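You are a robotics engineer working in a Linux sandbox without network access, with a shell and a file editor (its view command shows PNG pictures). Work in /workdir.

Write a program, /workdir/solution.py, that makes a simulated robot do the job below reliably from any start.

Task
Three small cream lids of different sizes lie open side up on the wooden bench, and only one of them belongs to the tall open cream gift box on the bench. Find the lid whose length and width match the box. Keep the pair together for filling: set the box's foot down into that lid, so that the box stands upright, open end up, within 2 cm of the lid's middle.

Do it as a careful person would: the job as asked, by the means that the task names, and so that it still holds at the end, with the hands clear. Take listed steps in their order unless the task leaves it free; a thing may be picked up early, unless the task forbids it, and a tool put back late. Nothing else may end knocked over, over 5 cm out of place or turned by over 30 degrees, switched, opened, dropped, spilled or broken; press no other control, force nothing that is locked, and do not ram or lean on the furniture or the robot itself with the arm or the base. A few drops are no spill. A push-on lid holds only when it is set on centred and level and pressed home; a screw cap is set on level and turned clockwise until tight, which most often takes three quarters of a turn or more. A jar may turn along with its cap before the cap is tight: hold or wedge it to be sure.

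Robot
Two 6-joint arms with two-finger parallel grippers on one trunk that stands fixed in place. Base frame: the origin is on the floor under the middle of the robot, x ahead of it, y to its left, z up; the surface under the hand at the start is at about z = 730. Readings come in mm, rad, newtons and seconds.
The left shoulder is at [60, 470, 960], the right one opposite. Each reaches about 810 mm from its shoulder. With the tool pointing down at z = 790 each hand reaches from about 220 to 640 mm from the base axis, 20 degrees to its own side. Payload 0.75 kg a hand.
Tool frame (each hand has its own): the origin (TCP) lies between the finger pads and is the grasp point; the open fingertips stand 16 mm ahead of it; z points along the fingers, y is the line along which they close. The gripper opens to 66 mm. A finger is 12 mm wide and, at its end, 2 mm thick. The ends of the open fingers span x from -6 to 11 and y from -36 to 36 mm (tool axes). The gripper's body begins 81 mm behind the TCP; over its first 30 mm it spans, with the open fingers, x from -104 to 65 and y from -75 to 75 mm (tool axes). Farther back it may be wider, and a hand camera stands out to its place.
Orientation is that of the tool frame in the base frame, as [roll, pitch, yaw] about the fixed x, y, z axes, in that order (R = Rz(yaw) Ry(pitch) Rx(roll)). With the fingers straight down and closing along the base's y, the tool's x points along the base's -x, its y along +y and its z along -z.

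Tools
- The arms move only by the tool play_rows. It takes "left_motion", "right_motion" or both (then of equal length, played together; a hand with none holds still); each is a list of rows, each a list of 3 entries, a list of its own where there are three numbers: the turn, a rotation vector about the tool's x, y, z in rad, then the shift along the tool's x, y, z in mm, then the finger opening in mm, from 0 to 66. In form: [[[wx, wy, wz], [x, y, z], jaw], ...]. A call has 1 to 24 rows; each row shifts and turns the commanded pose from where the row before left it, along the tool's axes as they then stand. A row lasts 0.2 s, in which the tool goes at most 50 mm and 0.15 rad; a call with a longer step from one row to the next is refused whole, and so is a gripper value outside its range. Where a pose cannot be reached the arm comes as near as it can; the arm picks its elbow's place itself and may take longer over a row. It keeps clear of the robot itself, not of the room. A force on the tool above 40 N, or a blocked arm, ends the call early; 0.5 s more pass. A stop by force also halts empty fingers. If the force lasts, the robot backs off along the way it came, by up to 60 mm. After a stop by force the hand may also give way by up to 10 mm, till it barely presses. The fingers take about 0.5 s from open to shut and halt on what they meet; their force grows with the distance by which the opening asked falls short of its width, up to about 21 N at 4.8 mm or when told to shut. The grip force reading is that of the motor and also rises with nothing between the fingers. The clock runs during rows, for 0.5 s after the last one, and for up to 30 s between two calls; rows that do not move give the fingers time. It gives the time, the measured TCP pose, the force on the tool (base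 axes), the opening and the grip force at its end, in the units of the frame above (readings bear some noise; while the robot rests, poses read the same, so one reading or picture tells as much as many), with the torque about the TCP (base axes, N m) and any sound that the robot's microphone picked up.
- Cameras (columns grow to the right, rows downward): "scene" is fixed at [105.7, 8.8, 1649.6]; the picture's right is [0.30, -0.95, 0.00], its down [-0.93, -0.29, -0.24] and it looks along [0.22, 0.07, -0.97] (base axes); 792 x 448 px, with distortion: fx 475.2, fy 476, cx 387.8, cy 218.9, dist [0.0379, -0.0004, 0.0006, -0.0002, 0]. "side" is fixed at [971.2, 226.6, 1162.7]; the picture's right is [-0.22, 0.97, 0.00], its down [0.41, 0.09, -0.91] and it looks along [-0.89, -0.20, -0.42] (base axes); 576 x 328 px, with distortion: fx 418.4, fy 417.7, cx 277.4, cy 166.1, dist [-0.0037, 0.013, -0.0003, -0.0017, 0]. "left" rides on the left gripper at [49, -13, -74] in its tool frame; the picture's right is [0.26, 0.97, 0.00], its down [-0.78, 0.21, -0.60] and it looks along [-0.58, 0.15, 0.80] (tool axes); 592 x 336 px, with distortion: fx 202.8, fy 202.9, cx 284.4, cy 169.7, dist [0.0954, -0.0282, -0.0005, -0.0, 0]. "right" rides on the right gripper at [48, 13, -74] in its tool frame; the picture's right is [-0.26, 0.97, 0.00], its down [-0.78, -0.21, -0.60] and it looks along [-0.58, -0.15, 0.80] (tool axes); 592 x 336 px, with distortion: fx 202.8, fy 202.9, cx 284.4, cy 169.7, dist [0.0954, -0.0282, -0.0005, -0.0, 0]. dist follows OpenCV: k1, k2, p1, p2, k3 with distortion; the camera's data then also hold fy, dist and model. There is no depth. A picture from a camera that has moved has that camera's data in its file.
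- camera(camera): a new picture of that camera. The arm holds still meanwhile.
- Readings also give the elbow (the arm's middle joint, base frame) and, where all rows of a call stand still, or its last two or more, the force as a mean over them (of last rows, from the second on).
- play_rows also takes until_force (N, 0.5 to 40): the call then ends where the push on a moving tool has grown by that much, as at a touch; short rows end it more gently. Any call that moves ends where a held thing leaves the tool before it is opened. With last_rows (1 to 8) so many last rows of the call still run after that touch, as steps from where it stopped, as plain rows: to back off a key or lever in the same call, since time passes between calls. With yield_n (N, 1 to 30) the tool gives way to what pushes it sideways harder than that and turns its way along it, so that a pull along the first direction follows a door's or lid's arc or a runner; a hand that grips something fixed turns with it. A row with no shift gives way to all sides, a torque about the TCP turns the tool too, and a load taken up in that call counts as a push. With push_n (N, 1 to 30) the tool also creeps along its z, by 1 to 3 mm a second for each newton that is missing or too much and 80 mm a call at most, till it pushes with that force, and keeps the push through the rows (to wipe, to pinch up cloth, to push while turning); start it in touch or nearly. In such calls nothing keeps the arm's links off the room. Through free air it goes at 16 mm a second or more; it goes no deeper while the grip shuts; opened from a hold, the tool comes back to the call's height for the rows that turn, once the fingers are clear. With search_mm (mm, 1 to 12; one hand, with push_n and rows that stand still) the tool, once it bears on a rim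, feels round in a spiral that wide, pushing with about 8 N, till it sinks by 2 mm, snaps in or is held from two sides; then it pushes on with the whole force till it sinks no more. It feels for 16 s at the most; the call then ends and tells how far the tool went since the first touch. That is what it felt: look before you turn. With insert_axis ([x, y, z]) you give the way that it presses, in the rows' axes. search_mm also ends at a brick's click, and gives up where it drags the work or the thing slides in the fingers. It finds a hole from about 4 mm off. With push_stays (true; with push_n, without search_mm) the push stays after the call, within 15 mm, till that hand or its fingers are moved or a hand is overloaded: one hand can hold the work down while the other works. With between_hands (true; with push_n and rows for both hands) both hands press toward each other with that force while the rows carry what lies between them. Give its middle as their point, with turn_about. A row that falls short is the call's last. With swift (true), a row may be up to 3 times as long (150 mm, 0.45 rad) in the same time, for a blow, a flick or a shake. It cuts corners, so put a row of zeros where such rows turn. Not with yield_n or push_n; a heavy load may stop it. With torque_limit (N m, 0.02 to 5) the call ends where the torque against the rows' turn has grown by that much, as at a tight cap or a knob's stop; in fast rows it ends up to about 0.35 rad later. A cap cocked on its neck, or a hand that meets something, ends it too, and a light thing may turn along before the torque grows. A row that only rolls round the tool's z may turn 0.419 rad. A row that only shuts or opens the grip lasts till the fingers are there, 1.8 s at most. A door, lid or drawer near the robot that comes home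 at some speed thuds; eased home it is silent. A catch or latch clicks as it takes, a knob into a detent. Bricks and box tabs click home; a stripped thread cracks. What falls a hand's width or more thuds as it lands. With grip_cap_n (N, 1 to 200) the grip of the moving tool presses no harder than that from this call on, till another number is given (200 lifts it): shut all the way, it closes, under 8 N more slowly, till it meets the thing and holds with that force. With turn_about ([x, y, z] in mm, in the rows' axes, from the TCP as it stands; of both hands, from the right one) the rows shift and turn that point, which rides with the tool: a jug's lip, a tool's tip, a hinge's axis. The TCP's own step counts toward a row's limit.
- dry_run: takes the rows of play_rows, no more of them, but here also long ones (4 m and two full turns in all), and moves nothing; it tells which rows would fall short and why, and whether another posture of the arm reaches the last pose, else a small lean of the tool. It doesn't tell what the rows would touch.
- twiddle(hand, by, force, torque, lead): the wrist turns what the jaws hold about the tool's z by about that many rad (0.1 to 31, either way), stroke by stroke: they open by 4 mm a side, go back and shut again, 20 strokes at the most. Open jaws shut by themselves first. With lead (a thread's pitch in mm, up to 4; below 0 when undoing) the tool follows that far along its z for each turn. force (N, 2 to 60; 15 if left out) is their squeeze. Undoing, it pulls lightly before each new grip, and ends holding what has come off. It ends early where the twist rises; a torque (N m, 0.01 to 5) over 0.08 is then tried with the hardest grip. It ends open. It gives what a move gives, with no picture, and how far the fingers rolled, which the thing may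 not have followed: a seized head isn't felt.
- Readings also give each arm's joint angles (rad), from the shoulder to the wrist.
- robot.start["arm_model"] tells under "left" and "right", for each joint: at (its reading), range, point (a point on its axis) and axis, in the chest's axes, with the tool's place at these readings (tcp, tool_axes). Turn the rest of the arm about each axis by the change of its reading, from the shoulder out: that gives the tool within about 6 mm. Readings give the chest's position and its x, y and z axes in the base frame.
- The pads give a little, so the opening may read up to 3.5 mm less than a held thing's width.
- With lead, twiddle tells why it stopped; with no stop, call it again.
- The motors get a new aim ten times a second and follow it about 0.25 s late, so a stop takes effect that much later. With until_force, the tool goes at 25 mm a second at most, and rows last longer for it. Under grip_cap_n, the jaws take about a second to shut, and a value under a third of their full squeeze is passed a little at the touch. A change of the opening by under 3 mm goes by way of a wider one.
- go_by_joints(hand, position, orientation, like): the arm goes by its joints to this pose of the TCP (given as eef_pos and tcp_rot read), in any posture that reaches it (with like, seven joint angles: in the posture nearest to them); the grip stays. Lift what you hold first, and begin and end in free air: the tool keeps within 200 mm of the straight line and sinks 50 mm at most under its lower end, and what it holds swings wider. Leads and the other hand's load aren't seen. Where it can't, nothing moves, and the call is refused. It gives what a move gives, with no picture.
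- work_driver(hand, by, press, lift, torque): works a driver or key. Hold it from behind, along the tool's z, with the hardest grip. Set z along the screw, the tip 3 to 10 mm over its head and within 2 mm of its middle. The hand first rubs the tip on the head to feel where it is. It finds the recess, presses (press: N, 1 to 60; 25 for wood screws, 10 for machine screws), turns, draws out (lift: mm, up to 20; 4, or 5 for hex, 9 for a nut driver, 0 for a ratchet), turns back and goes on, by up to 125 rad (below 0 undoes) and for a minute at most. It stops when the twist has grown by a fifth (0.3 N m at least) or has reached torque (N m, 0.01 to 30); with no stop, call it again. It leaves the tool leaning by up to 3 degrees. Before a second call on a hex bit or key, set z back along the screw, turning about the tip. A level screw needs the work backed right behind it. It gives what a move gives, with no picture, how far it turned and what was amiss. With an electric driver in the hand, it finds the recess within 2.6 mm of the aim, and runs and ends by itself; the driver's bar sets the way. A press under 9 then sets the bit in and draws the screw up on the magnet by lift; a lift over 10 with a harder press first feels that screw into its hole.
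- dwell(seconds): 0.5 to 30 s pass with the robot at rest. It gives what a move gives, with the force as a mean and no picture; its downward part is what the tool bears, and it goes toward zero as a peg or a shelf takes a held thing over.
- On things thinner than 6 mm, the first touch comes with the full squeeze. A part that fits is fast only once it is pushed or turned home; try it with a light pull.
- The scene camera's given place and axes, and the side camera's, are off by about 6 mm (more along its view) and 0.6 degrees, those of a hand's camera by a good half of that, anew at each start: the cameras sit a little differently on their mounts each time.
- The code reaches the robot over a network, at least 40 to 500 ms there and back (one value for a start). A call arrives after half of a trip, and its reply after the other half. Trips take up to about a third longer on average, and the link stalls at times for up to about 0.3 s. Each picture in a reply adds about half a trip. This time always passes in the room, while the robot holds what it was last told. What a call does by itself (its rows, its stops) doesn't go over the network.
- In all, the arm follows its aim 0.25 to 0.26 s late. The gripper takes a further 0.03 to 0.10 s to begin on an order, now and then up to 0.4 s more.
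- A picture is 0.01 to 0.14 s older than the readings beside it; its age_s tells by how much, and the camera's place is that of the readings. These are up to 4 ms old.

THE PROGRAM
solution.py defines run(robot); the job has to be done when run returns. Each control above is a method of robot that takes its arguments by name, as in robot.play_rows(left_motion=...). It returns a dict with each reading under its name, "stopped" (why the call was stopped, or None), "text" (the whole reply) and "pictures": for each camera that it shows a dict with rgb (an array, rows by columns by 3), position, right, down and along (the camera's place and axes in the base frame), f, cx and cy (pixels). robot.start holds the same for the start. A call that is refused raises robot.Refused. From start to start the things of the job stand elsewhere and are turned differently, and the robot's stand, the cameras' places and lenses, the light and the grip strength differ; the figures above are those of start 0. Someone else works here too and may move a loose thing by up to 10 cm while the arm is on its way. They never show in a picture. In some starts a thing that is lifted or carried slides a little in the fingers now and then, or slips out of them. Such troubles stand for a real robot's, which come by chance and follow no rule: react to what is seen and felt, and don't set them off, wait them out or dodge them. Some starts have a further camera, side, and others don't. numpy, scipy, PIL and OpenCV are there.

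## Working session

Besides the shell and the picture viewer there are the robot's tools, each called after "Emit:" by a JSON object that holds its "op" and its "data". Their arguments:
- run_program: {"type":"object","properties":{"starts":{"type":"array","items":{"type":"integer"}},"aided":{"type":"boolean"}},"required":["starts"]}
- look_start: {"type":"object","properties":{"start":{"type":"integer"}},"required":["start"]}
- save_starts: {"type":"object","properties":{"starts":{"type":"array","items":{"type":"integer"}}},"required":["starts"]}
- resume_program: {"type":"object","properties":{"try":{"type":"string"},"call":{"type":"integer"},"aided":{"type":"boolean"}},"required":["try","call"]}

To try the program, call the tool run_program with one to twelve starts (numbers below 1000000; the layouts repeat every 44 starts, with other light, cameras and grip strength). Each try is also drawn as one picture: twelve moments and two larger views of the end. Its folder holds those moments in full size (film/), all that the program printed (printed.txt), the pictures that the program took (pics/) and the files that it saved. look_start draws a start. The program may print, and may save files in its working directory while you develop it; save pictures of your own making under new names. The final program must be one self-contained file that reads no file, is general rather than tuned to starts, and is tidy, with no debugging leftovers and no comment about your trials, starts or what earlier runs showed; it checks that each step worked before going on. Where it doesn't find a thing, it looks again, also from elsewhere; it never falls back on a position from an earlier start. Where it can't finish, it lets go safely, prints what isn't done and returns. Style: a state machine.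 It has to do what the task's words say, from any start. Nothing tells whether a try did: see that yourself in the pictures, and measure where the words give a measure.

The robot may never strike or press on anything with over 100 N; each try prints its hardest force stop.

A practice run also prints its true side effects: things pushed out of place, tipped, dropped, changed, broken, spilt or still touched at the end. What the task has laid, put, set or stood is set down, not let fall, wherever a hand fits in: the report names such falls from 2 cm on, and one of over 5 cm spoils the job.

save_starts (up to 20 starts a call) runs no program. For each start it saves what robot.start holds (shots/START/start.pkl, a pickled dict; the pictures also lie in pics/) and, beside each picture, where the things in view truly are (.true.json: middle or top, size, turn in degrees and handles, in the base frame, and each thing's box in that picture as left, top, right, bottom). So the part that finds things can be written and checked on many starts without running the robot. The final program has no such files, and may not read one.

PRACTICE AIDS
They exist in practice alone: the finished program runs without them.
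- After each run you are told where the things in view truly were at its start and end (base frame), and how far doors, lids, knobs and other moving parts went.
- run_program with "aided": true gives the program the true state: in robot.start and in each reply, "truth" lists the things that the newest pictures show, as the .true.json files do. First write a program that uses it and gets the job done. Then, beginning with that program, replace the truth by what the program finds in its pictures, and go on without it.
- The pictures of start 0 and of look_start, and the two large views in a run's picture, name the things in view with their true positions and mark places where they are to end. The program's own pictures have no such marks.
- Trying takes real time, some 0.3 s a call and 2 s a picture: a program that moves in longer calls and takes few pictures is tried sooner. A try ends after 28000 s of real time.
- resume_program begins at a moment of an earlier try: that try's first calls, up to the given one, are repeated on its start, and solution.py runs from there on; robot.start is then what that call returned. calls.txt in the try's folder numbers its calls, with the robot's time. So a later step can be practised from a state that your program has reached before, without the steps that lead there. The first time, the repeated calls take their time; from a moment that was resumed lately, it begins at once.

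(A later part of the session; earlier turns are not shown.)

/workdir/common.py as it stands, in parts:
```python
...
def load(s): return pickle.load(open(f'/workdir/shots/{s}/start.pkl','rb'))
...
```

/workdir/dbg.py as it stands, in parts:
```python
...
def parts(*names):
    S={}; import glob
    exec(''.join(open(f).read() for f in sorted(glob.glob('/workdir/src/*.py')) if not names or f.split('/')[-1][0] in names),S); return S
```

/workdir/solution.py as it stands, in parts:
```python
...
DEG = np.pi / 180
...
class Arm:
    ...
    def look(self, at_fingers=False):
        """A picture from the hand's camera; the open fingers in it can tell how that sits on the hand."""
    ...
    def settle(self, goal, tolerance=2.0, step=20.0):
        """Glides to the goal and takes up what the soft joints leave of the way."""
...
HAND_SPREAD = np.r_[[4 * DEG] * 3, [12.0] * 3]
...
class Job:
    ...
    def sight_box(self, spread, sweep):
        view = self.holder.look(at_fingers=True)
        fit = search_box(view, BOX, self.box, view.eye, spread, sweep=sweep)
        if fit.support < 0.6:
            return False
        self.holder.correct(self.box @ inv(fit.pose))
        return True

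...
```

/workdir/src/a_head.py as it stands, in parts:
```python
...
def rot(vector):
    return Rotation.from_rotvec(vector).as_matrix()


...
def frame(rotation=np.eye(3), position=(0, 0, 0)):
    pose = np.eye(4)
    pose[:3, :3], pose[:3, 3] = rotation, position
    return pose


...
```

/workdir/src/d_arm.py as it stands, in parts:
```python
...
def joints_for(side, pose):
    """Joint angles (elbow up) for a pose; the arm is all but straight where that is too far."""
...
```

```bash
cd /workdir; cat devtail.py dbg.py show.py common.py build.sh; ls runs/005_start1; cat runs/005_start1/printed.txt | head -120
```

```text
# ======================= DEV LOGGING =======================
import sys, pickle, time
sys.path.insert(0,'/workdir')
import dbg
np.set_printoptions(precision=1,suppress=True,linewidth=200)
_S=globals(); _LOG=[]; _IMS=[]; _state=['']; _job=[None]; _n=[0]
_search=search_box
def search_box(view,size,guess,pivot,spread,blocker=None,*a,**k):
    f=_search(view,size,guess,pivot,spread,blocker,*a,**k)
    C=f.pose@inv(guess); c=apply(guess,(0,0,0))
    print(f"   fit#{len(_IMS)} {'box' if size[2]>50 else 'lid'} sup {f.support:.2f} n {f.pieces:.0f} d",apply(C,c)-c,rotvec(C[:3,:3])/DEG)
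    _LOG.append(dict(kind='fit',state=_state[0],rgb=(view.rgb-15).astype(np.uint8),view={k:v for k,v in view.__dict__.items() if k!='rgb'},pose=view.pose.copy(),args=(size,guess,pivot,spread,blocker,a,k),fit=tuple(f),call=_n[0]))
    try:
        im=dbg.overlay(_S,view,[(size,guess,blocker,(255,0,0)),(size,f.pose,blocker,(0,0,255))],pad=30).copy()
        cv2.putText(im,f'{len(_IMS)} {_state[0]} {f.support:.2f}',(5,22),0,0.8,(0,255,0),2)
    except Exception as e: im=np.zeros((50,50,3),np.uint8)
    _IMS.append(im); cv2.imwrite(f'fit{len(_IMS)-1:02d}.jpg',im)
    return f
class _Robot:
    def __init__(s,r): s.r=r; s.start=r.start
    def __getattr__(s,name):
        f=getattr(s.r,name)
        def g(**k):
            r=f(**k); _n[0]+=1
            _LOG.append(dict(kind=name,state=_state[0],args=k,call=_n[0],reply={a:b for a,b in r.items() if a not in('pictures',)}))
            if r.get('stopped'): print('   STOPPED call',_n[0],name,r['stopped'])
            if name=='camera' and 'truth' in r:
                t=[(x['name'][10:],x['centre'],x['yaw'],x['tilt']) for x in r['truth'] if x['name'].startswith('wide')]
                if t!=getattr(g,'last',None) and t!=_job[-1]: print('   truth',t); _job.append(t)
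            return r
        return g
def _wrap(name,after):
    if not hasattr(Job,name): return
    f=getattr(Job,name)
    def g(self,*a,**k):
        r=f(self,*a,**k); after(self,r); return r
    g.__name__=name; setattr(Job,name,g)
def _w(self,r):
    D=inv(self.lid)@self.held(); e=Rotation.from_matrix(D[:3,:3]).as_euler('xyz')/DEG
    last=[l for l in _LOG if l['kind']=='play_rows'][-1]['reply']; h=self.holder.side
    print('  call',_n[0],'rel',D[:3,3],e,'corner z',apply(D,np.array(list(product((1,-1),(1,-1),(0,))))*BOX/2)[:,2],'lid',self.lid[:2,3],round(yaw_of(self.lid)/DEG,1),'aim-read',self.holder.aim[:3,3]-self.holder.read[:3,3],'F',last[h+'_contact_force'])
_wrap('watch',_w)
_wrap('see_held',lambda s,r:print('  in hand',r,s.tool[:3,3],'want',s.grasp.tool[:3,3],rotvec(s.tool[:3,:3]@s.grasp.tool[:3,:3].T)/DEG,'width',s.holder.width))
_wrap('sight_box',lambda s,r:print('  sight',r,'tool in box',(inv(s.box)@s.holder.pose)[:3,3],'mount',MOUNT_SHIFTS[s.holder.mount_votes.argmax()],'err',s.holder.place_error,rotvec(s.holder.turn_error)/DEG))
def run(robot):
    job=Job(_Robot(robot)); state=job.survey
    try:
        while state:
            _state[0]=state.__name__; print('STATE',state.__name__,'call',_n[0]); state=state()
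            if _state[0]=='plan' and getattr(job,'grasp',None): print('  ',job.holder.side,'width',job.grasp.width,'lean',round(np.arccos(-job.grasp.tool[2,2])/DEG),job.grasp.tool[:3,3],'box',job.box[:2,3],round(yaw_of(job.box)/DEG),'lid',job.lid[:2,3],round(yaw_of(job.lid)/DEG))
            if _state[0]=='post_watcher': print('   corner',job.corner,'errs',[(a.place_error,rotvec(a.turn_error)/DEG) for a in (job.holder,job.watcher)])
    finally:
        pickle.dump(_LOG,open('log.pkl','wb'))
import numpy as np, cv2
def overlay(S,view,items,scale=3,pad=25,crop=True):
    im=cv2.resize((view.rgb-15).clip(0,255).astype(np.uint8)[:,:,::-1].copy(),None,fx=scale,fy=scale,interpolation=cv2.INTER_CUBIC); allp=[]
    for size,pose,blk,col in items:
        pts,ac,w=S['outline'](view,size,pose,blk)
        px=view.project(S['apply'](pose,pts)); allp.append(px)
        for p,a in zip(px,ac):
            t=np.array([a[1],-a[0]])*1.5; q=(p+0.5)*scale-0.5
            cv2.line(im,tuple(np.round((q-t*scale)*16).astype(int)),tuple(np.round((q+t*scale)*16).astype(int)),col,1,cv2.LINE_AA,4)
    p=np.concatenate(allp)
    if crop and len(p):
        lo=np.maximum(p.min(0)-pad,0).astype(int)*scale; hi=(p.max(0)+pad).astype(int)*scale
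        im=im[lo[1]:hi[1],lo[0]:hi[0]]
    return im
def mosaic(ims,cols,w=500,h=450):
    out=[]
    for i in ims:
        k=min(w/i.shape[1],h/i.shape[0]); i=cv2.resize(i,None,fx=k,fy=k,interpolation=cv2.INTER_AREA)[:h,:w]
        c=np.zeros((h,w,3),np.uint8); c[:i.shape[0],:i.shape[1]]=i; out.append(c)
    while len(out)%cols: out.append(np.zeros((h,w,3),np.uint8))
    return np.vstack([np.hstack(out[i:i+cols]) for i in range(0,len(out),cols)])
def parts(*names):
    S={}; import glob
    exec(''.join(open(f).read() for f in sorted(glob.glob('/workdir/src/*.py')) if not names or f.split('/')[-1][0] in names),S); return S
import sys,cv2,glob,dbg
run=glob.glob(f'/workdir/runs/{sys.argv[1]}*')[0]
ims=[cv2.imread(f'{run}/fit{int(i):02d}.jpg') for i in sys.argv[2:]]
cols=min(len(ims),4); cv2.imwrite('/workdir/v/a.png',dbg.mosaic(ims,cols,*((380,380) if cols==4 else (500,500))))
import pickle, json, glob, os, numpy as np, cv2
def load(s): return pickle.load(open(f'/workdir/shots/{s}/start.pkl','rb'))
def truth(s):
    out={}
    for f in glob.glob(f'/workdir/shots/{s}/pics/*.true.json'):
        for t in json.load(open(f))['things']:
            if 'size' in t: out[(t['name'],tuple(t['centre']))]=t
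    return list(out.values())
#!/bin/bash
cd /workdir; cat src/*.py > solution.py; [ "$1" = final ] || cat devtail.py >> solution.py; python3 -c "import ast;ast.parse(open('solution.py').read())"
calls.txt
film
film.png
fit00.jpg
fit01.jpg
fit02.jpg
fit03.jpg
fit04.jpg
fit05.jpg
fit06.jpg
fit07.jpg
fit08.jpg
fit09.jpg
fit10.jpg
fit11.jpg
fit12.jpg
fit13.jpg
fit14.jpg
fit15.jpg
fit16.jpg
fit17.jpg
fit18.jpg
fit19.jpg
fit20.jpg
fit21.jpg
fit22.jpg
fit23.jpg
log.pkl
pics
printed.txt
solution.py
STATE survey call 0
   truth [('box', [356.0, -25.0, 786.0], -45.0, 0), ('box lid', [478.0, 10.0, 741.0], 106.0, 0)]
STATE plan call 3
   left width 44.0 lean 20 [ 0.  0. 93.] box [355.8 -19.3] -45 lid [479.5  17.2] -72
STATE approach call 3
   fit#0 box sup 1.00 n 51 d [  3.7 -10.1  -1.3] [ 0.1 -1.8  0. ]
  sight True tool in box [-21.    9.  179.2] mount [-6.  4.  3.] err [ 1.8 10.3  1.6] [-0.1  1.8 -0. ]
   fit#1 box sup 0.95 n 60 d [-1.1 -0.9  1. ] [-0.2 -0.1 -0.2]
  sight True tool in box [ -9.1   1.1 147.7] mount [-6.  4.  2.] err [ 3.  10.7  0.6] [0.1 1.8 0.2]
   fit#2 box sup 0.90 n 64 d [-0.4 -0.2  0. ] [-0.1  0.1 -0.1]
  sight True tool in box [ -5.9   0.9 133.2] mount [-6.  4.  2.] err [ 3.2 10.6  0.6] [0.2 1.7 0.3]
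STATE pick call 13
   fit#3 box sup 0.84 n 70 d [-0.1 -0.2 -1.1] [ 0.1 -0.1 -0.2]
  sight True tool in box [-0.3  0.  93.2] mount [-6.  4.  3.] err [ 3.4 11.   1.7] [0.1 1.8 0.5]
   truth [('box', [356.0, -27.0, 838.0], -46.0, 0), ('box lid', [478.0, 10.0, 741.0], 106.0, 0)]
   fit#4 box sup 0.68 n 54 d [ 3.7 -1.9 -6. ] [-0.1  0.2 -0.5]
  in hand True [-3.5 -2.2 99.4] want [ 0.  0. 93.] [-0.  -0.3  0.1] width 36.0
STATE carry call 22
   truth [('box', [477.0, 13.0, 848.0], -74.0, 2), ('box lid', [478.0, 10.0, 741.0], 106.0, 0)]
   fit#5 box sup 0.76 n 60 d [-0.3 -0.2 -0. ] [-0.1  0.2 -0.1]
  in hand True [-3.6 -2.2 99.4] want [ 0.  0. 93.] [ 0.2 -0.2  0.2] width 36.0
STATE post_watcher call 25
   truth [('box', [477.0, 12.0, 848.0], -74.0, 2), ('box lid', [478.0, 10.0, 741.0], 106.0, 0)]
   fit#6 lid sup 0.93 n 44 d [  9.1 -10.1   2.2] [ 0.9  0.7 -3.4]
   fit#7 box sup 0.69 n 39 d [ 7.5 12.9  4.5] [ 1.4 -3.2  3.9]
   corner [-1 -1] errs [(array([ 5.2, 21. ,  5.9]), array([ 1.5, -1.4,  4.3])), (array([-4.2,  9. , -1. ]), array([-0.9, -0.7,  3.4]))]
STATE align call 29
   truth [('box', [469.0, 0.0, 831.0], -77.0, 6), ('box lid', [478.0, 10.0, 741.0], 106.0, 0)]
   fit#8 lid sup 0.93 n 40 d [ 0.1 -0.  -0.1] [ 0.3 -0.2  0.2]
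   fit#9 box sup 0.51 n 32 d [ 0.4  1.2 -2.7] [ 0.2 -0.4  0.2]
  call 33 rel [ 3.7  5.2 39.7] [ 7.5 -3.  -0.2] corner z [44.9 39.2 40.2 34.5] lid [479.6  17.2] -72.3 aim-read [-0.6 -1.8 18.7] F [18.1, -19.5, -5.0]
   truth [('box', [469.0, -2.0, 825.0], -77.0, 6), ('box lid', [478.0, 10.0, 741.0], 106.0, 0)]
   fit#10 lid sup 0.88 n 36 d [ 0.1  0.2 -0.3] [ 0.2 -0.2 -0.1]
   fit#11 box sup 0.48 n 32 d [-8.3 -8.2  7. ] [-1.1  1.  -1.1]
  call 38 rel [ 4.6  3.3 34.1] [ 7.  -3.  -0.1] corner z [39.1 33.8 34.4 29.1] lid [479.7  17.4] -72.3 aim-read [ 1.2 -0.2 -1.3] F [-15.2, 15.5, -0.6]
STATE insert call 38
   truth [('box', [471.0, -3.0, 818.0], -77.0, 6), ('box lid', [478.0, 10.0, 741.0], 106.0, 0)]
   fit#12 lid sup 0.94 n 34 d [-0.1  0.1 -0.3] [ 0.2 -0.3 -0. ]
   fit#13 box sup 0.45 n 32 d [-6.6 -7.3  5. ] [-3.2  3.2 -6.1]
  call 40 rel [ 7.6  5.5 27. ] [ 7.3 -3.4  0.1] corner z [32.5 26.9 27.2 21.6] lid [479.7  17.5] -72.4 aim-read [-0.9  1.6 -7.1] F [1.3, -2.2, 5.5]
   truth [('box', [468.0, 2.0, 813.0], -77.0, 7), ('box lid', [476.0, 13.0, 741.0], 106.0, 0)]
   fit#14 lid sup 0.80 n 28 d [-2.3  3.6 -0.4] [ 0.2 -0.4 -0. ]
   fit#15 box sup 0.54 n 34 d [-5.3 -5.2  6.2] [-3.3  3.1 -4.4]
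  call 42 rel [ 9.7 -1.  28.6] [ 3.5 -6.2 -3.8] corner z [34.7 32.  25.1 22.4] lid [477.3  21.1] -72.4 aim-read [ 1.6  1.8 12.2] F [16.5, -18.3, -0.9]
   truth [('box', [465.0, 1.0, 813.0], -72.0, 9), ('box lid', [475.0, 14.0, 744.0], 106.0, 8)]
   fit#16 lid sup 0.62 n 19 d [-0.1  1.3  0.1] [ 0.  -0.   0.1]
   fit#17 box sup 0.58 n 35 d [-1.1  0.9 -0.8] [0.4 0.4 0.2]
  call 44 rel [ 9.1 -0.9 28.3] [ 7.3 -4.1  0.3] corner z [34.3 28.8 27.9 22.3] lid [477.2  22.4] -72.3 aim-read [-1.1  1.8  3.5] F [10.8, -12.8, 1.4]
   truth [('box', [471.0, 0.0, 809.0], -73.0, 2), ('box lid', [477.0, 15.0, 741.0], 106.0, 0)]
   fit#18 lid sup 0.97 n 20 d [ 0.9 -0.2 -0.2] [-0.2 -0.  -0.5]
   fit#19 box sup 0.58 n 31 d [ 2.9  0.8 -7. ] [0.  0.2 3.5]
  call 46 rel [ 8.3  0.7 15.6] [ 0.5 -1.7  4.2] corner z [17.1 16.7 14.5 14.1] lid [478.1  22.2] -72.8 aim-read [  2.    5.3 -13.8] F [-15.3, 14.4, 5.7]
   truth [('box', [470.0, -3.0, 808.0], -76.0, 1), ('box lid', [477.0, 15.0, 741.0], 105.0, 0)]
   fit#20 lid sup 0.94 n 19 d [ 0.5 -0.3 -0. ] [-0.1 -0.  -0.3]
   fit#21 box sup 0.70 n 39 d [-0.1  2.4  7.9] [ 1.   0.8 -0. ]
  call 48 rel [ 8.  -0.9 22.5] [ 0.1 -1.   0.9] corner z [23.3 23.2 21.8 21.7] lid [478.6  21.9] -73.1 aim-read [  1.1   6.6 -17.7] F [-10.9, 9.1, 8.5]
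STATE release call 48
   truth [('box', [471.0, -2.0, 808.0], -77.0, 0), ('box lid', [478.0, 15.0, 741.0], 105.0, 0)]
   fit#22 lid sup 0.67 n 17 d [0.3 0.3 0. ] [-0.1  0.   0.1]
   fit#23 box sup 0.82 n 47 d [ 2.8 -9.2 15.8] [-1.5 -0.4  0.3]
  call 51 rel [ 8.9 -2.2 23.1] [-0.5 -0.5  0.6] corner z [23.3 23.7 22.5 22.9] lid [478.9  22.2] -73.0 aim-read [ 5.5 -0.3 22.9] F [-2.2, 1.1, -8.2]
```

```bash
cd /workdir; python3 - <<'E'
import pickle
L=pickle.load(open('runs/005_start1/log.pkl','rb'))
for l in L:
    if l['kind']=='play_rows' and 14<=l['call']<=26 or l['kind']=='play_rows' and l['call']>45:
        r=l['reply']; print(l['call'],r['clock'],r['left_grip_width'],r['left_grip_force'],r['left_eef_pos'],r['stopped'], len(l['args'].get('left_motion',[])))
for l in L:
    if l['kind']=='play_rows' and l['call'] in (18,19): print(l['reply']['text'][:1500]); print(l['reply'].keys())
E
python3 show.py 005 3 4 7 9 11 13 21 23
```

```text
14 27.4 66.0 0.2 [352.2, -27.9, 820.7] None 6
15 28.4 66.0 0.2 [352.3, -28.1, 820.6] None 1
16 29.6 66.0 0.1 [351.4, -29.9, 821.2] None 1
18 31.5 66.0 0.0 [352.1, -30.0, 821.5] None 1
19 33.1 36.0 28.0 [352.5, -30.9, 821.7] None 3
20 35.1 36.0 27.2 [351.6, -31.9, 863.4] None 6
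21 36.2 36.0 27.4 [352.7, -33.2, 873.0] None 1
23 39.2 36.0 27.5 [473.4, 9.0, 887.2] None 7
24 40.2 36.0 27.9 [474.0, 9.5, 881.8] None 1
26 47.1 36.0 27.1 [475.0, 8.2, 881.8] None 0
47 81.3 35.9 27.2 [466.8, -6.4, 841.7] None 7
49 83.9 65.9 0.0 [465.4, -1.1, 826.7] None 3
50 86.4 65.9 0.0 [462.8, 4.1, 878.4] None 8
clock: 31.5
left_eef_pos: [352.1, -30.0, 821.5]
left_tcp_rot: [3.122, 0.375, 2.342]
left_contact_force: [-6.2, 12.3, 2.5]
left_moment: [0.27, 0.19, 0.05]
left_grip_width: 66.0
left_grip_force: 0.0
left_joint angles: [1.084, 0.724, 0.0, 1.325, -0.178, 0.745, 0.398]
left_elbow: [174.0, 255.1, 1145.2]
right_eef_pos: [272.5, -469.9, 1053.2]
right_tcp_rot: [3.124, 0.096, 3.142]
right_contact_force: [4.7, 0.0, 0.3]
right_moment: [0.03, 0.08, -0.02]
right_grip_width: 66.0
right_grip_force: 0.1
right_joint angles: [-0.019, -0.552, 0.0, 2.105, 0.019, 1.494, -0.021]
right_elbow: [-47.0, -468.1, 1246.9]
left joints allow a turn about the tool's z of: [3.316, -2.618]
chest position: [-0.1, -0.1, 960.1]
chest axes: [[1.0, 0.0, 0.0], [0.0, 1.0, 0.0], [0.0, 0.0, 1.0]]
dict_keys(['stopped', 'text', 'clock', 'left_eef_pos', 'left_tcp_rot', 'left_contact_force', 'left_moment', 'left_grip_width', 'left_grip_force', 'left_joint angles', 'left_elbow', 'right_eef_pos', 'right_tcp_rot', 'right_contact_force', 'right_moment', 'right_grip_width', 'right_grip_force', 'right_joint angles', 'right_elbow', "left joints allow a turn about the tool's z of", 'chest position', 'chest axes', 'truth'])
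clock: 33.1
left_eef_pos: [352.5, -30.9, 821.7]
left_tcp_rot: [3.124, 0.377, 2.336]
left_contact_force: [-7.8, 14.9, 1.7]
left_mean force: [-6.47, 13.09, 2.67]
left_moment: [-0.31, -0.25, -0.04]
left_grip_width: 36.0
left_grip_force: 28.0
left_joint angles: [1.084, 0.724, 0.0, 1.323, -0.176, 0.744, 0.389]
left_elbow: [174.0, 255.1, 1145.2]
right_eef_pos: [272.3, -470.0, 1053.3]
right_tcp_rot: [3.124, 0.098, -3.141]
right_contact_force: [4.4, 0.5, 0.8]
right_mean force: [4.4, 0.31, 0.61]
right_moment: [0.01, 0.05, -0.01]
right_grip_width: 66.0
right_grip_force: 0.1
right_joint angles: [-0.019, -0.552, 0.0, 2.105, 0.019, 1.494, -0.021]
right_elbow: [-47.0, -468.1, 1246.9]
left joints allow a turn about the tool's z of: [3.316, -2.618]
chest position: [-0.1, -0.1, 960.1]
chest axes: [[1.0, 0.0, 0.0], [0.0, 1.0, 0.0], [0.0, 0.0, 1.0]]
heard: crack
dict_keys(['stopped', 'text', 'clock', 'left_eef_pos', 'left_tcp_rot', 'left_contact_force', 'left_mean force', 'left_moment', 'left_grip_width', 'left_grip_force', 'left_joint angles', 'left_elbow', 'right_eef_pos', 'right_tcp_rot', 'right_contact_force', 'right_mean force', 'right_moment', 'right_grip_width', 'right_grip_force', 'right_joint angles', 'right_elbow', "left joints allow a turn about the tool's z of", 'chest position', 'chest axes', 'heard', 'truth'])
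```

View /workdir/v/a.png

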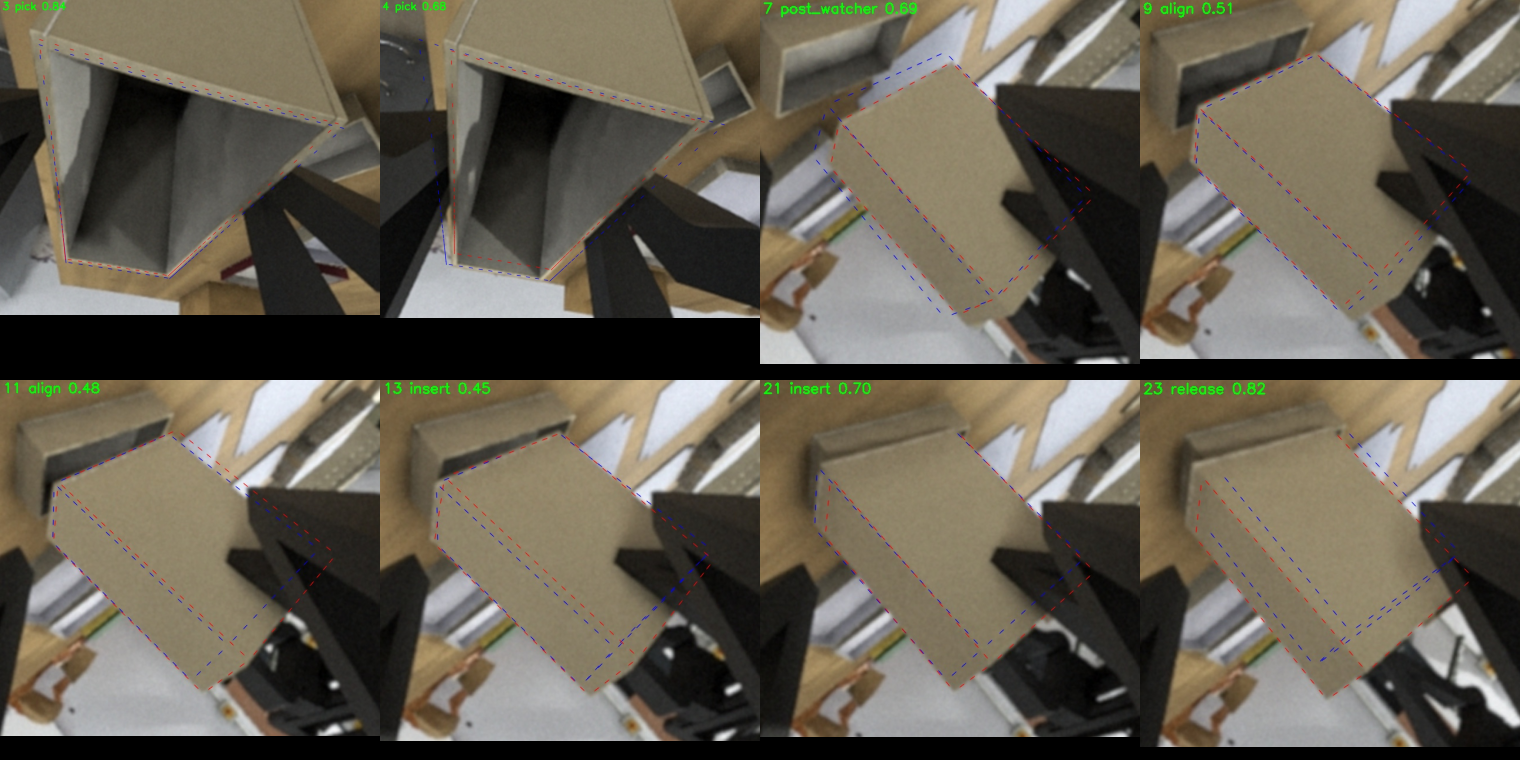

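```bash
cd /workdir
./build.sh; cat >> solution.py <<'E'

def _pick(self):
    arm, grasp = self.holder, self.grasp
    arm.settle(self.box @ grasp.tool, step=8)
    self.sight_box(HAND_SPREAD / 3, 3 * DEG)
    arm.settle(self.box @ grasp.tool, step=8)
    s=arm.side
    for cap in (2,3,4,5,6,7,8,10,12,14,16,18,20,24):
        r=self.robot.play_rows(**{s+'_motion':[[[0,0,0],[0,0,0],0]]*4}, grip_cap_n=cap)
        print('cap',cap,r['clock'],r[s+'_grip_width'],r[s+'_grip_force'],r.get('heard'),r['stopped'])
        if r.get('heard'): break
    arm.look()
    return None
_pick.__name__='pick'; Job.pick=_pick
E
```

```text
(no output)
```

Emit:
{"op": "run_program", "data": {"starts": [1,5], "aided": true}}

```text
start 1: the program ran to its end; ended at 56 s after 33 calls; force stops 0; side effects: gift box is still touched; picture: runs/006_start1/film.png
truly, at the start (base frame, mm): wide gift box middle [356.0, -25.0, 786.0], turned -45.0 degrees; wide gift box lid middle [478.0, 10.0, 741.0], turned 106.0 degrees; slim gift box lid middle [355.0, 129.0, 741.0], turned -45.0 degrees; front left blank near short wall middle [374.0, 242.0, 731.0], turned to 0.0 degrees (shut 0.0, open 90.0); front right blank near short wall middle [488.0, 127.0, 731.0], turned to 0.0 degrees (shut 0.0, open 90.0); front left blank right long wall middle [462.0, 250.0, 731.0], turned to 0.0 degrees (shut 0.0, open 90.0); front right blank left long wall middle [498.0, 215.0, 731.0], turned to 0.0 degrees (shut 0.0, open 90.0); box blank middle [417.0, 290.0, 731.0], turned -42.0 degrees; box blank middle [537.0, 170.0, 731.0], turned -49.0 degrees; front left blank left long wall middle [373.0, 330.0, 731.0], turned to 0.0 degrees (shut 0.0, open 90.0); front right blank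 right long wall middle [577.0, 124.0, 731.0], turned to 0.0 degrees (shut 0.0, open 90.0); front left blank far short wall middle [461.0, 338.0, 731.0], turned to 0.0 degrees (shut 0.0, open 90.0); front right blank far short wall middle [587.0, 212.0, 731.0], turned to 0.0 degrees (shut 0.0, open 90.0); maroon gift box lid middle [468.0, -168.0, 736.0], turned -45.0 degrees; rear right blank near short wall middle [624.0, 261.0, 731.0], turned to 0.0 degrees (shut 0.0, open 90.0); batch card middle [269.0, 396.0, 731.0], turned -45.0 degrees
truly, at the end (base frame, mm): wide gift box middle [356.0, -25.0, 787.0], turned -45.0 degrees; wide gift box lid middle [478.0, 10.0, 741.0], turned 106.0 degrees; slim gift box lid middle [355.0, 129.0, 741.0], turned -45.0 degrees; maroon gift box lid middle [468.0, -168.0, 736.0], turned -45.0 degrees; front right blank near short wall middle [488.0, 127.0, 731.0], turned to 0.0 degrees (shut 0.0, open 90.0); front right blank right long wall middle [577.0, 124.0, 731.0], turned to 0.0 degrees (shut 0.0, open 90.0); box blank middle [537.0, 170.0, 731.0], turned -49.0 degrees; front left blank near short wall middle [374.0, 242.0, 731.0], turned to 0.0 degrees (shut 0.0, open 90.0); front right blank left long wall middle [498.0, 215.0, 731.0], turned to 0.0 degrees (shut 0.0, open 90.0); taped tray middle [640.0, 53.0, 739.0], turned -41.0 degrees; front left blank right long wall middle [462.0, 250.0, 731.0], turned to 0.0 degrees (shut 0.0, open 90.0); box blank middle [417.0, 290.0, 731.0], turned -42.0 degrees; front right blank far short wall middle [587.0, 212.0, 731.0], turned to 0.0 degrees (shut 0.0, open 90.0); front left blank left long wall middle [373.0, 330.0, 731.0], turned to 0.0 degrees (shut 0.0, open 90.0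); front left blank far short wall middle [461.0, 338.0, 731.0], turned to 0.0 degrees (shut 0.0, open 90.0); maroon box lid middle [742.0, -49.0, 738.0], turned -48.0 degrees
truly, parts that move: front left blank near short wall turns from 0 (shut) to 90 (open) degrees: 0 at the start, 0 to 0 on the way, 0 at the end; front right blank near short wall turns from 0 (shut) to 90 (open) degrees: 0 at the start, 0 to 0 on the way, 0 at the end; front left blank right long wall turns from 0 (shut) to 90 (open) degrees: 0 at the start, 0 to 0 on the way, 0 at the end; front right blank left long wall turns from 0 (shut) to 90 (open) degrees: 0 at the start, 0 to 0 on the way, 0 at the end; front left blank left long wall turns from 0 (shut) to 90 (open) degrees: 0 at the start, 0 to 0 on the way, 0 at the end; front right blank right long wall turns from 0 (shut) to 90 (open) degrees: 0 at the start, 0 to 0 on the way, 0 at the end; front left blank far short wall turns from 0 (shut) to 90 (open) degrees: 0 at the start, 0 to 0 on the way, 0 at the end; front right blank far short wall turns from 0 (shut) to 90 (open) degrees: 0 at the start, 0 to 0 on the way, 0 at the end
STATE survey call 0
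   truth [('box', [356.0, -25.0, 786.0], -45.0, 0), ('box lid', [478.0, 10.0, 741.0], 106.0, 0)]
STATE plan call 3
   left width 44.0 lean 20 [ 0.  0. 93.] box [355.8 -19.3] -45 lid [479.5  17.2] -72
STATE approach call 3
   fit#0 box sup 0.99 n 51 d [  3.5 -10.5  -1.5] [ 0.  -1.7  0. ]
  sight True tool in box [-21.1   8.2 180.2] mount [-6.  4.  3.] err [ 1.8 10.5  1.9] [-0.   1.7 -0. ]
   fit#1 box sup 0.95 n 60 d [-0.6 -0.8  0.4] [-0.2 -0.1 -0.2]
  sight True tool in box [ -9.    0.8 148.9] mount [-6.  4.  3.] err [ 2.7 10.9  1.5] [0.2 1.8 0.2]
   fit#2 box sup 0.90 n 64 d [-0.3 -0.2 -0.2] [-0.   0.  -0.1]
  sight True tool in box [ -5.8  -1.2 134.4] mount [-6.  4.  3.] err [ 3.  11.   1.8] [0.2 1.8 0.3]
STATE pick call 12
   fit#3 box sup 0.86 n 71 d [-0.5 -0.1  0.1] [-0.1  0.  -0.2]
  sight True tool in box [ 1.3  0.8 93.1] mount [-6.  4.  3.] err [ 3.5 11.   1.6] [0.3 1.7 0.5]
cap 2 33.9 43.3 4.2 None None
cap 3 35.6 43.3 3.8 None None
cap 4 37.2 43.3 4.0 None None
cap 5 38.8 43.3 4.4 None None
cap 6 40.4 43.3 4.3 None None
cap 7 42.0 43.3 4.5 None None
cap 8 43.7 42.8 8.5 None None
cap 10 45.2 42.8 8.3 None None
cap 12 46.9 42.7 10.0 None None
cap 14 48.5 42.5 12.0 None None
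cap 16 50.1 42.2 16.2 None None
cap 18 51.7 42.2 15.1 None None
cap 20 53.3 41.8 18.4 None None
cap 24 55.1 41.8 18.1 None None
   truth [('box', [356.0, -25.0, 787.0], -45.0, 0), ('box lid', [478.0, 10.0, 741.0], 106.0, 0)]

start 5: the program ran to its end; ended at 47 s after 33 calls; force stops 0; side effects: gift box is still touched; picture: runs/006_start5/film.png
truly, at the start (base frame, mm): wide gift box middle [494.0, -30.0, 786.0], turned -45.0 degrees; wide gift box lid middle [612.0, -199.0, 741.0], turned -34.0 degrees; maroon gift box lid middle [468.0, -168.0, 736.0], turned -45.0 degrees; slim gift box lid middle [355.0, 129.0, 741.0], turned -45.0 degrees; front left blank near short wall middle [374.0, 242.0, 731.0], turned to 0.0 degrees (shut 0.0, open 90.0); front right blank near short wall middle [488.0, 127.0, 731.0], turned to 0.0 degrees (shut 0.0, open 90.0); front left blank right long wall middle [462.0, 250.0, 731.0], turned to 0.0 degrees (shut 0.0, open 90.0); box blank middle [417.0, 290.0, 731.0], turned -42.0 degrees; front right blank left long wall middle [498.0, 215.0, 731.0], turned to 0.0 degrees (shut 0.0, open 90.0); front left blank left long wall middle [373.0, 330.0, 731.0], turned to 0.0 degrees (shut 0.0, open 90.0); box blank middle [537.0, 170.0, 731.0], turned -49.0 degrees; front right blank right long wall middle [577.0, 124.0, 731.0], turned to 0.0 degrees (shut 0.0, open 90.0); taped tray middle [640.0, 53.0, 739.0], turned -41.0 degrees
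truly, at the end (base frame, mm): wide gift box middle [494.0, -28.0, 787.0], turned -45.0 degrees; wide gift box lid middle [612.0, -199.0, 741.0], turned -34.0 degrees; front right blank near short wall middle [488.0, 127.0, 731.0], turned to 0.0 degrees (shut 0.0, open 90.0); front right blank right long wall middle [577.0, 124.0, 731.0], turned to 0.0 degrees (shut 0.0, open 90.0); slim gift box lid middle [355.0, 129.0, 741.0], turned -45.0 degrees; maroon gift box lid middle [468.0, -168.0, 736.0], turned -45.0 degrees; taped tray middle [640.0, 53.0, 739.0], turned -41.0 degrees; box blank middle [537.0, 170.0, 731.0], turned -49.0 degrees; front right blank left long wall middle [498.0, 215.0, 731.0], turned to 0.0 degrees (shut 0.0, open 90.0); front right blank far short wall middle [587.0, 212.0, 731.0], turned to 0.0 degrees (shut 0.0, open 90.0); front left blank right long wall middle [462.0, 250.0, 731.0], turned to 0.0 degrees (shut 0.0, open 90.0); front left blank near short wall middle [374.0, 242.0, 731.0], turned to 0.0 degrees (shut 0.0, open 90.0); maroon box lid middle [742.0, -49.0, 738.0], turned -48.0 degrees; box blank middle [417.0, 290.0, 731.0], turned -42.0 degrees; rear right blank near short wall middle [624.0, 261.0, 731.0], turned to 0.0 degrees (shut 0.0, open 90.0); batch card middle [269.0, 396.0, 731.0], turned -45.0 degrees
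truly, parts that move: front left blank near short wall turns from 0 (shut) to 90 (open) degrees: 0 at the start, 0 to 0 on the way, 0 at the end; front right blank near short wall turns from 0 (shut) to 90 (open) degrees: 0 at the start, 0 to 0 on the way, 0 at the end; front left blank right long wall turns from 0 (shut) to 90 (open) degrees: 0 at the start, 0 to 0 on the way, 0 at the end; front right blank left long wall turns from 0 (shut) to 90 (open) degrees: 0 at the start, 0 to 0 on the way, 0 at the end; front left blank left long wall turns from 0 (shut) to 90 (open) degrees: 0 at the start, 0 to 0 on the way, 0 at the end; front right blank right long wall turns from 0 (shut) to 90 (open) degrees: 0 at the start, 0 to 0 on the way, 0 at the end; front left blank far short wall turns from 0 (shut) to 90 (open) degrees: 0 at the start, 0 to 0 on the way, 0 at the end; top bench blank left long wall turns from 0 (shut) to 90 (open) degrees: -0 at the start, -0 to -0 on the way, -0 at the end
STATE survey call 0
   truth [('box', [494.0, -30.0, 786.0], -45.0, 0), ('box lid', [612.0, -199.0, 741.0], -34.0, 0)]
STATE plan call 3
   right width 2.0 lean 25 [-43.5   4.5 109. ] box [495.3 -24.8] -45 lid [ 616.3 -197.7] -35
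STATE approach call 3
   fit#0 box sup 0.88 n 65 d [-2.9 -2.6  0.4] [ 1.5  0.7 -0.2]
  sight True tool in box [-48.4  -6.7 174. ] mount [ 1. -2.  3.] err [ 0.7  7.1 -1.6] [-1.5 -0.7  0.2]
   fit#1 box sup 0.88 n 75 d [ 0.5 -0.2 -0.8] [ 0.  -0.1 -0.1]
  sight True tool in box [-43.4  -4.6 148.8] mount [ 1. -2.  4.] err [ 0.3  7.2 -0.7] [-1.5 -0.6  0.3]
   fit#2 box sup 0.89 n 79 d [0.2 0.4 0.2] [0. 0. 0.]
  sight True tool in box [-43.   -1.9 131.2] mount [ 1. -2.  4.] err [ 0.2  6.9 -1. ] [-1.6 -0.6  0.3]
STATE pick call 15
   fit#3 box sup 0.90 n 88 d [-0.2  0.   0. ] [-0.   0.  -0.1]
  sight True tool in box [-43.8   3.3 110.5] mount [ 1. -2.  4.] err [ 0.3  6.9 -1. ] [-1.6 -0.6  0.4]
cap 2 29.1 1.4 11.9 None None
cap 3 30.5 1.4 12.2 None None
cap 4 31.9 1.4 11.7 None None
cap 5 33.3 1.4 11.5 None None
cap 6 34.7 1.4 12.1 None None
cap 7 36.0 1.4 12.2 None None
cap 8 37.5 1.4 11.5 None None
cap 10 38.8 1.4 11.6 None None
cap 12 40.2 1.4 11.5 None None
cap 14 41.6 1.0 13.3 None None
cap 16 43.0 1.0 13.2 None None
cap 18 44.4 1.0 22.0 None None
cap 20 45.8 1.0 21.5 None None
cap 24 47.2 1.0 21.9 None None
   truth [('box', [494.0, -28.0, 787.0], -45.0, 0), ('box lid', [612.0, -199.0, 741.0], -34.0, 0)]
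```

```bash
cd /workdir
python3 - <<'E'
import pickle, dbg, numpy as np
S=dbg.parts('a','b','c','d'); globals().update(S)
np.set_printoptions(precision=0,suppress=True,linewidth=200)
for run,side in (('005_start1','left'),('006_start5','right')):
    L=pickle.load(open(f'runs/{run}/log.pkl','rb'))
    st=pickle.load(open(f'shots/{run.split("start")[1]}/start.pkl','rb'))
    rd=lambda r: frame(Rotation.from_euler('xyz',r[side+'_tcp_rot']).as_matrix(),r[side+'_eef_pos'])
    aim=rd(st); qa0=joints_for(side,aim); qr0=qa0
    for l in L:
        if l['kind']=='play_rows' and side+'_motion' in l['args']:
            for w,s,j in l['args'][side+'_motion']: aim=aim@frame(rot(w),s)
            qa=joints_for(side,aim); qr=joints_for(side,rd(l['reply']))
            if l['call']<(50 if side=='left' else 19): print(l['call'],l['state'][:6],'daim',1000*(qa-qa0),'dread',1000*(qr-qr0),'read-aim',1000*(qr-qa))
            qa0,qr0=qa,qr
E
```

```text
1 survey daim [ 765. -915.  736.    1.   64.  763.] dread [ 771. -903.  729.  -16.   58.  770.] read-aim [  6.  11.  -7. -16.  -6.   7.]
4 approa daim [-1067.   904.  -754.   120.  -581.  -339.] dread [-1074.   883.  -741.   142.  -565.  -346.] read-aim [ -1. -10.   6.   6.  10.  -0.]
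5 approa daim [  0. 200.  -0.  -0.   0.   0.] dread [ -0. 197.  -1.   1. -10.  -3.] read-aim [ -2. -13.   6.   7.  -0.  -3.]
7 approa daim [-21.  68. -20.  50. -56. -49.] dread [-20.  68. -15.  49. -49. -49.] read-aim [ -0. -14.  11.   7.   7.  -3.]
8 approa daim [ 0. 10. -8. -5. -5.  2.] dread [ -1.  13. -14.   1.   0.  -3.] read-aim [ -2. -10.   6.  13.  13.  -8.]
10 approa daim [ -0.  22.   7.   2. -33.  -2.] dread [  0.  24.  -1.  -7. -33.   8.] read-aim [-1. -9. -3.  3. 13.  2.]
11 approa daim [ 1. -1.  7.  1. -6. -3.] dread [ 0.  1.  2. -1. -9.  0.] read-aim [-1. -7. -8.  1. 10.  6.]
12 approa daim [ 0. -1.  6.  1.  1. -3.] dread [ -0.  -0.  11.  12.  -6. -13.] read-aim [-2. -6. -4. 12.  3. -4.]
14 pick daim [  5.  84.  -5.   8. -80. -10.] dread [  5.  82.  -2.   4. -70.  -8.] read-aim [-1. -8. -1.  7. 12. -2.]
15 pick daim [ 0. -0. -3. -4. -2.  4.] dread [-0. -0.  1.  1. -3. -1.] read-aim [-2. -8.  3. 12. 11. -8.]
16 pick daim [ 0. -0. -4. -5.  0.  5.] dread [  0.   1.  -4. -13.  -1.  16.] read-aim [-2. -7.  3.  4. 11.  2.]
18 pick daim [-1.  3. -2.  2. -1.  1.] dread [-0. -1.  2.  7. -5. -8.] read-aim [ -1. -11.   7.   9.   7.  -6.]
19 pick daim [ 0.  0. -0. -0.  0.  0.] dread [ 1.  1. -2. -5. -3. 11.] read-aim [ -0. -10.   5.   3.   4.   5.]
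20 pick daim [   1. -104.  -44.  -27.  115.   39.] dread [ -1. -56. -51. -24. 115.  24.] read-aim [ -3.  38.  -2.   6.   5. -10.]
21 pick daim [  1. -14.   3.   3.   5.   3.] dread [  0. -16.  -1.   1.   0.   8.] read-aim [-3. 37. -6.  4.  1. -5.]
23 carry daim [ 288.  186. -319. -318.  177.  900.] dread [ 291.  141. -308. -322.  182.  904.] read-aim [ 0. -8.  4. -0.  5. -2.]
24 carry daim [-2. 10. -4.  5.  1. -5.] dread [ 1. 12. -7.  3.  3.  3.] read-aim [ 3. -6.  2. -3.  8.  6.]
30 align daim [ -29.  -57.  131.   -2. -177.   66.] dread [ -31.  -15.  124.    2. -180.   57.] read-aim [ 2. 36. -6.  1.  5. -3.]
31 align daim [-1. -9.  6.  1.  1. -1.] dread [-0. -7.  3. -1. -2.  1.] read-aim [ 3. 38. -9. -0.  2. -1.]
32 align daim [-1. -4.  4.  1.  2. -2.] dread [-1. -6.  2. -0.  4.  1.] read-aim [  3.  36. -11.  -1.   4.   1.]
34 align daim [  2.  37.  -4. -10.  -4.   5.] dread [-1. -2.  4. -2. -8. -3.] read-aim [ 1. -2. -3.  7.  1. -7.]
35 align daim [ 1.  8. -3. -5.  2.  4.] dread [ 1.  6. -2. -6. 10. 10.] read-aim [ 0. -4. -2.  5.  9. -1.]
36 align daim [ 1.  3. -2. -0. -5. -3.] dread [-0.  5. -2. -6. -0.  2.] read-aim [-1. -2. -2. -0. 13.  4.]
37 align daim [ 1. -0. -1.  4. -5. -5.] dread [ 1.  1. -4.  4. -6. -3.] read-aim [-1. -1. -5. -0. 13.  6.]
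39 insert daim [  1.  17.  14.  -6. -30.  10.] dread [  0.  14.   1.  -1. -24.   1.] read-aim [ -1.  -4. -17.   5.  18.  -3.]
41 insert daim [  6. -52.  54.  -9. -28.  16.] dread [  4. -20.  58. -12. -43.  15.] read-aim [ -4.  27. -14.   1.   4.  -3.]
43 insert daim [ -55.   -0.   26.  175.  -37. -210.] dread [ -52.  -14.   24.  173.  -36. -205.] read-aim [ -0.  14. -16.  -0.   4.   2.]
45 insert daim [  54.  132. -203. -125.  192.   92.] dread [  46.   91. -178. -123.  177.   83.] read-aim [ -9. -26.  10.   2. -11.  -7.]
47 insert daim [  4.  10.  -2. -25.   3.  86.] dread [  5.   8. -11. -32.   8.  81.] read-aim [ -7. -28.   1.  -5.  -5. -12.]
49 releas daim [-0.  0. -0.  0.  0. -0.] dread [ 3. 26. -6.  7. 18.  7.] read-aim [-4. -3. -6.  2. 13. -5.]
2 survey daim [-539. -827.  662.    1.   52. -538.] dread [-550. -818.  655.   13.   48. -553.] read-aim [-11.   9.  -6.  12.  -4. -15.]
4 approa daim [ 881. 1054. -996.  -51. -591.  118.] dread [ 894. 1034. -977.  -72. -581.  136.] read-aim [  3. -12.  13.  -9.   7.   3.]
5 approa daim [ -0. 200.   0.  -0.  -0.   0.] dread [ -0. 201.  -5.   3.  -2.  -4.] read-aim [  3. -11.   8.  -6.   5.  -1.]
7 approa daim [-17.  15.  56.  36. -85. -22.] dread [-15.  17.  42.  28. -85. -17.] read-aim [  5.  -9.  -6. -14.   5.   5.]
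8 approa daim [-3.  6.  4. 10. -3. -3.] dread [-4.  7.  7. 11. -7. -0.] read-aim [  4.  -8.  -3. -12.   1.   8.]
10 approa daim [ -1.  30.  -3.  -2. -27.   3.] dread [ -4.  29.   1.   4. -21.  -6.] read-aim [ 0. -9.  1. -7.  7. -1.]
11 approa daim [ 2.  2. -4. -2. -2.  3.] dread [ 0.  6. -4. -0. -2.  0.] read-aim [-1. -4.  1. -5.  7. -4.]
12 approa daim [ 2. -3. -1. -2. -1.  3.] dread [ 0. -1.  0. -1. -5.  0.] read-aim [-3. -2.  2. -4.  3. -7.]
13 approa daim [ 2. -2. -1. -1.  3.  3.] dread [ 0.  0. -1. -0.  0.  0.] read-aim [ -5.  -0.   2.  -3.   1. -10.]
14 approa daim [ 2. -2. -1. -1.  2.  3.] dread [ 1.  1. -3.  2.  5.  1.] read-aim [ -6.   3.  -0.   0.   4. -12.]
16 pick daim [ -1.  55. -18.   0. -37.  -0.] dread [  1.  47. -16.  -1. -31.   2.] read-aim [-4. -4.  1. -1. 10. -9.]
18 pick daim [ 0. -0.  0. -1.  0.  2.] dread [ 1.  0. -1. -2. -1.  2.] read-aim [-4. -4.  0. -2.  8. -9.]
```

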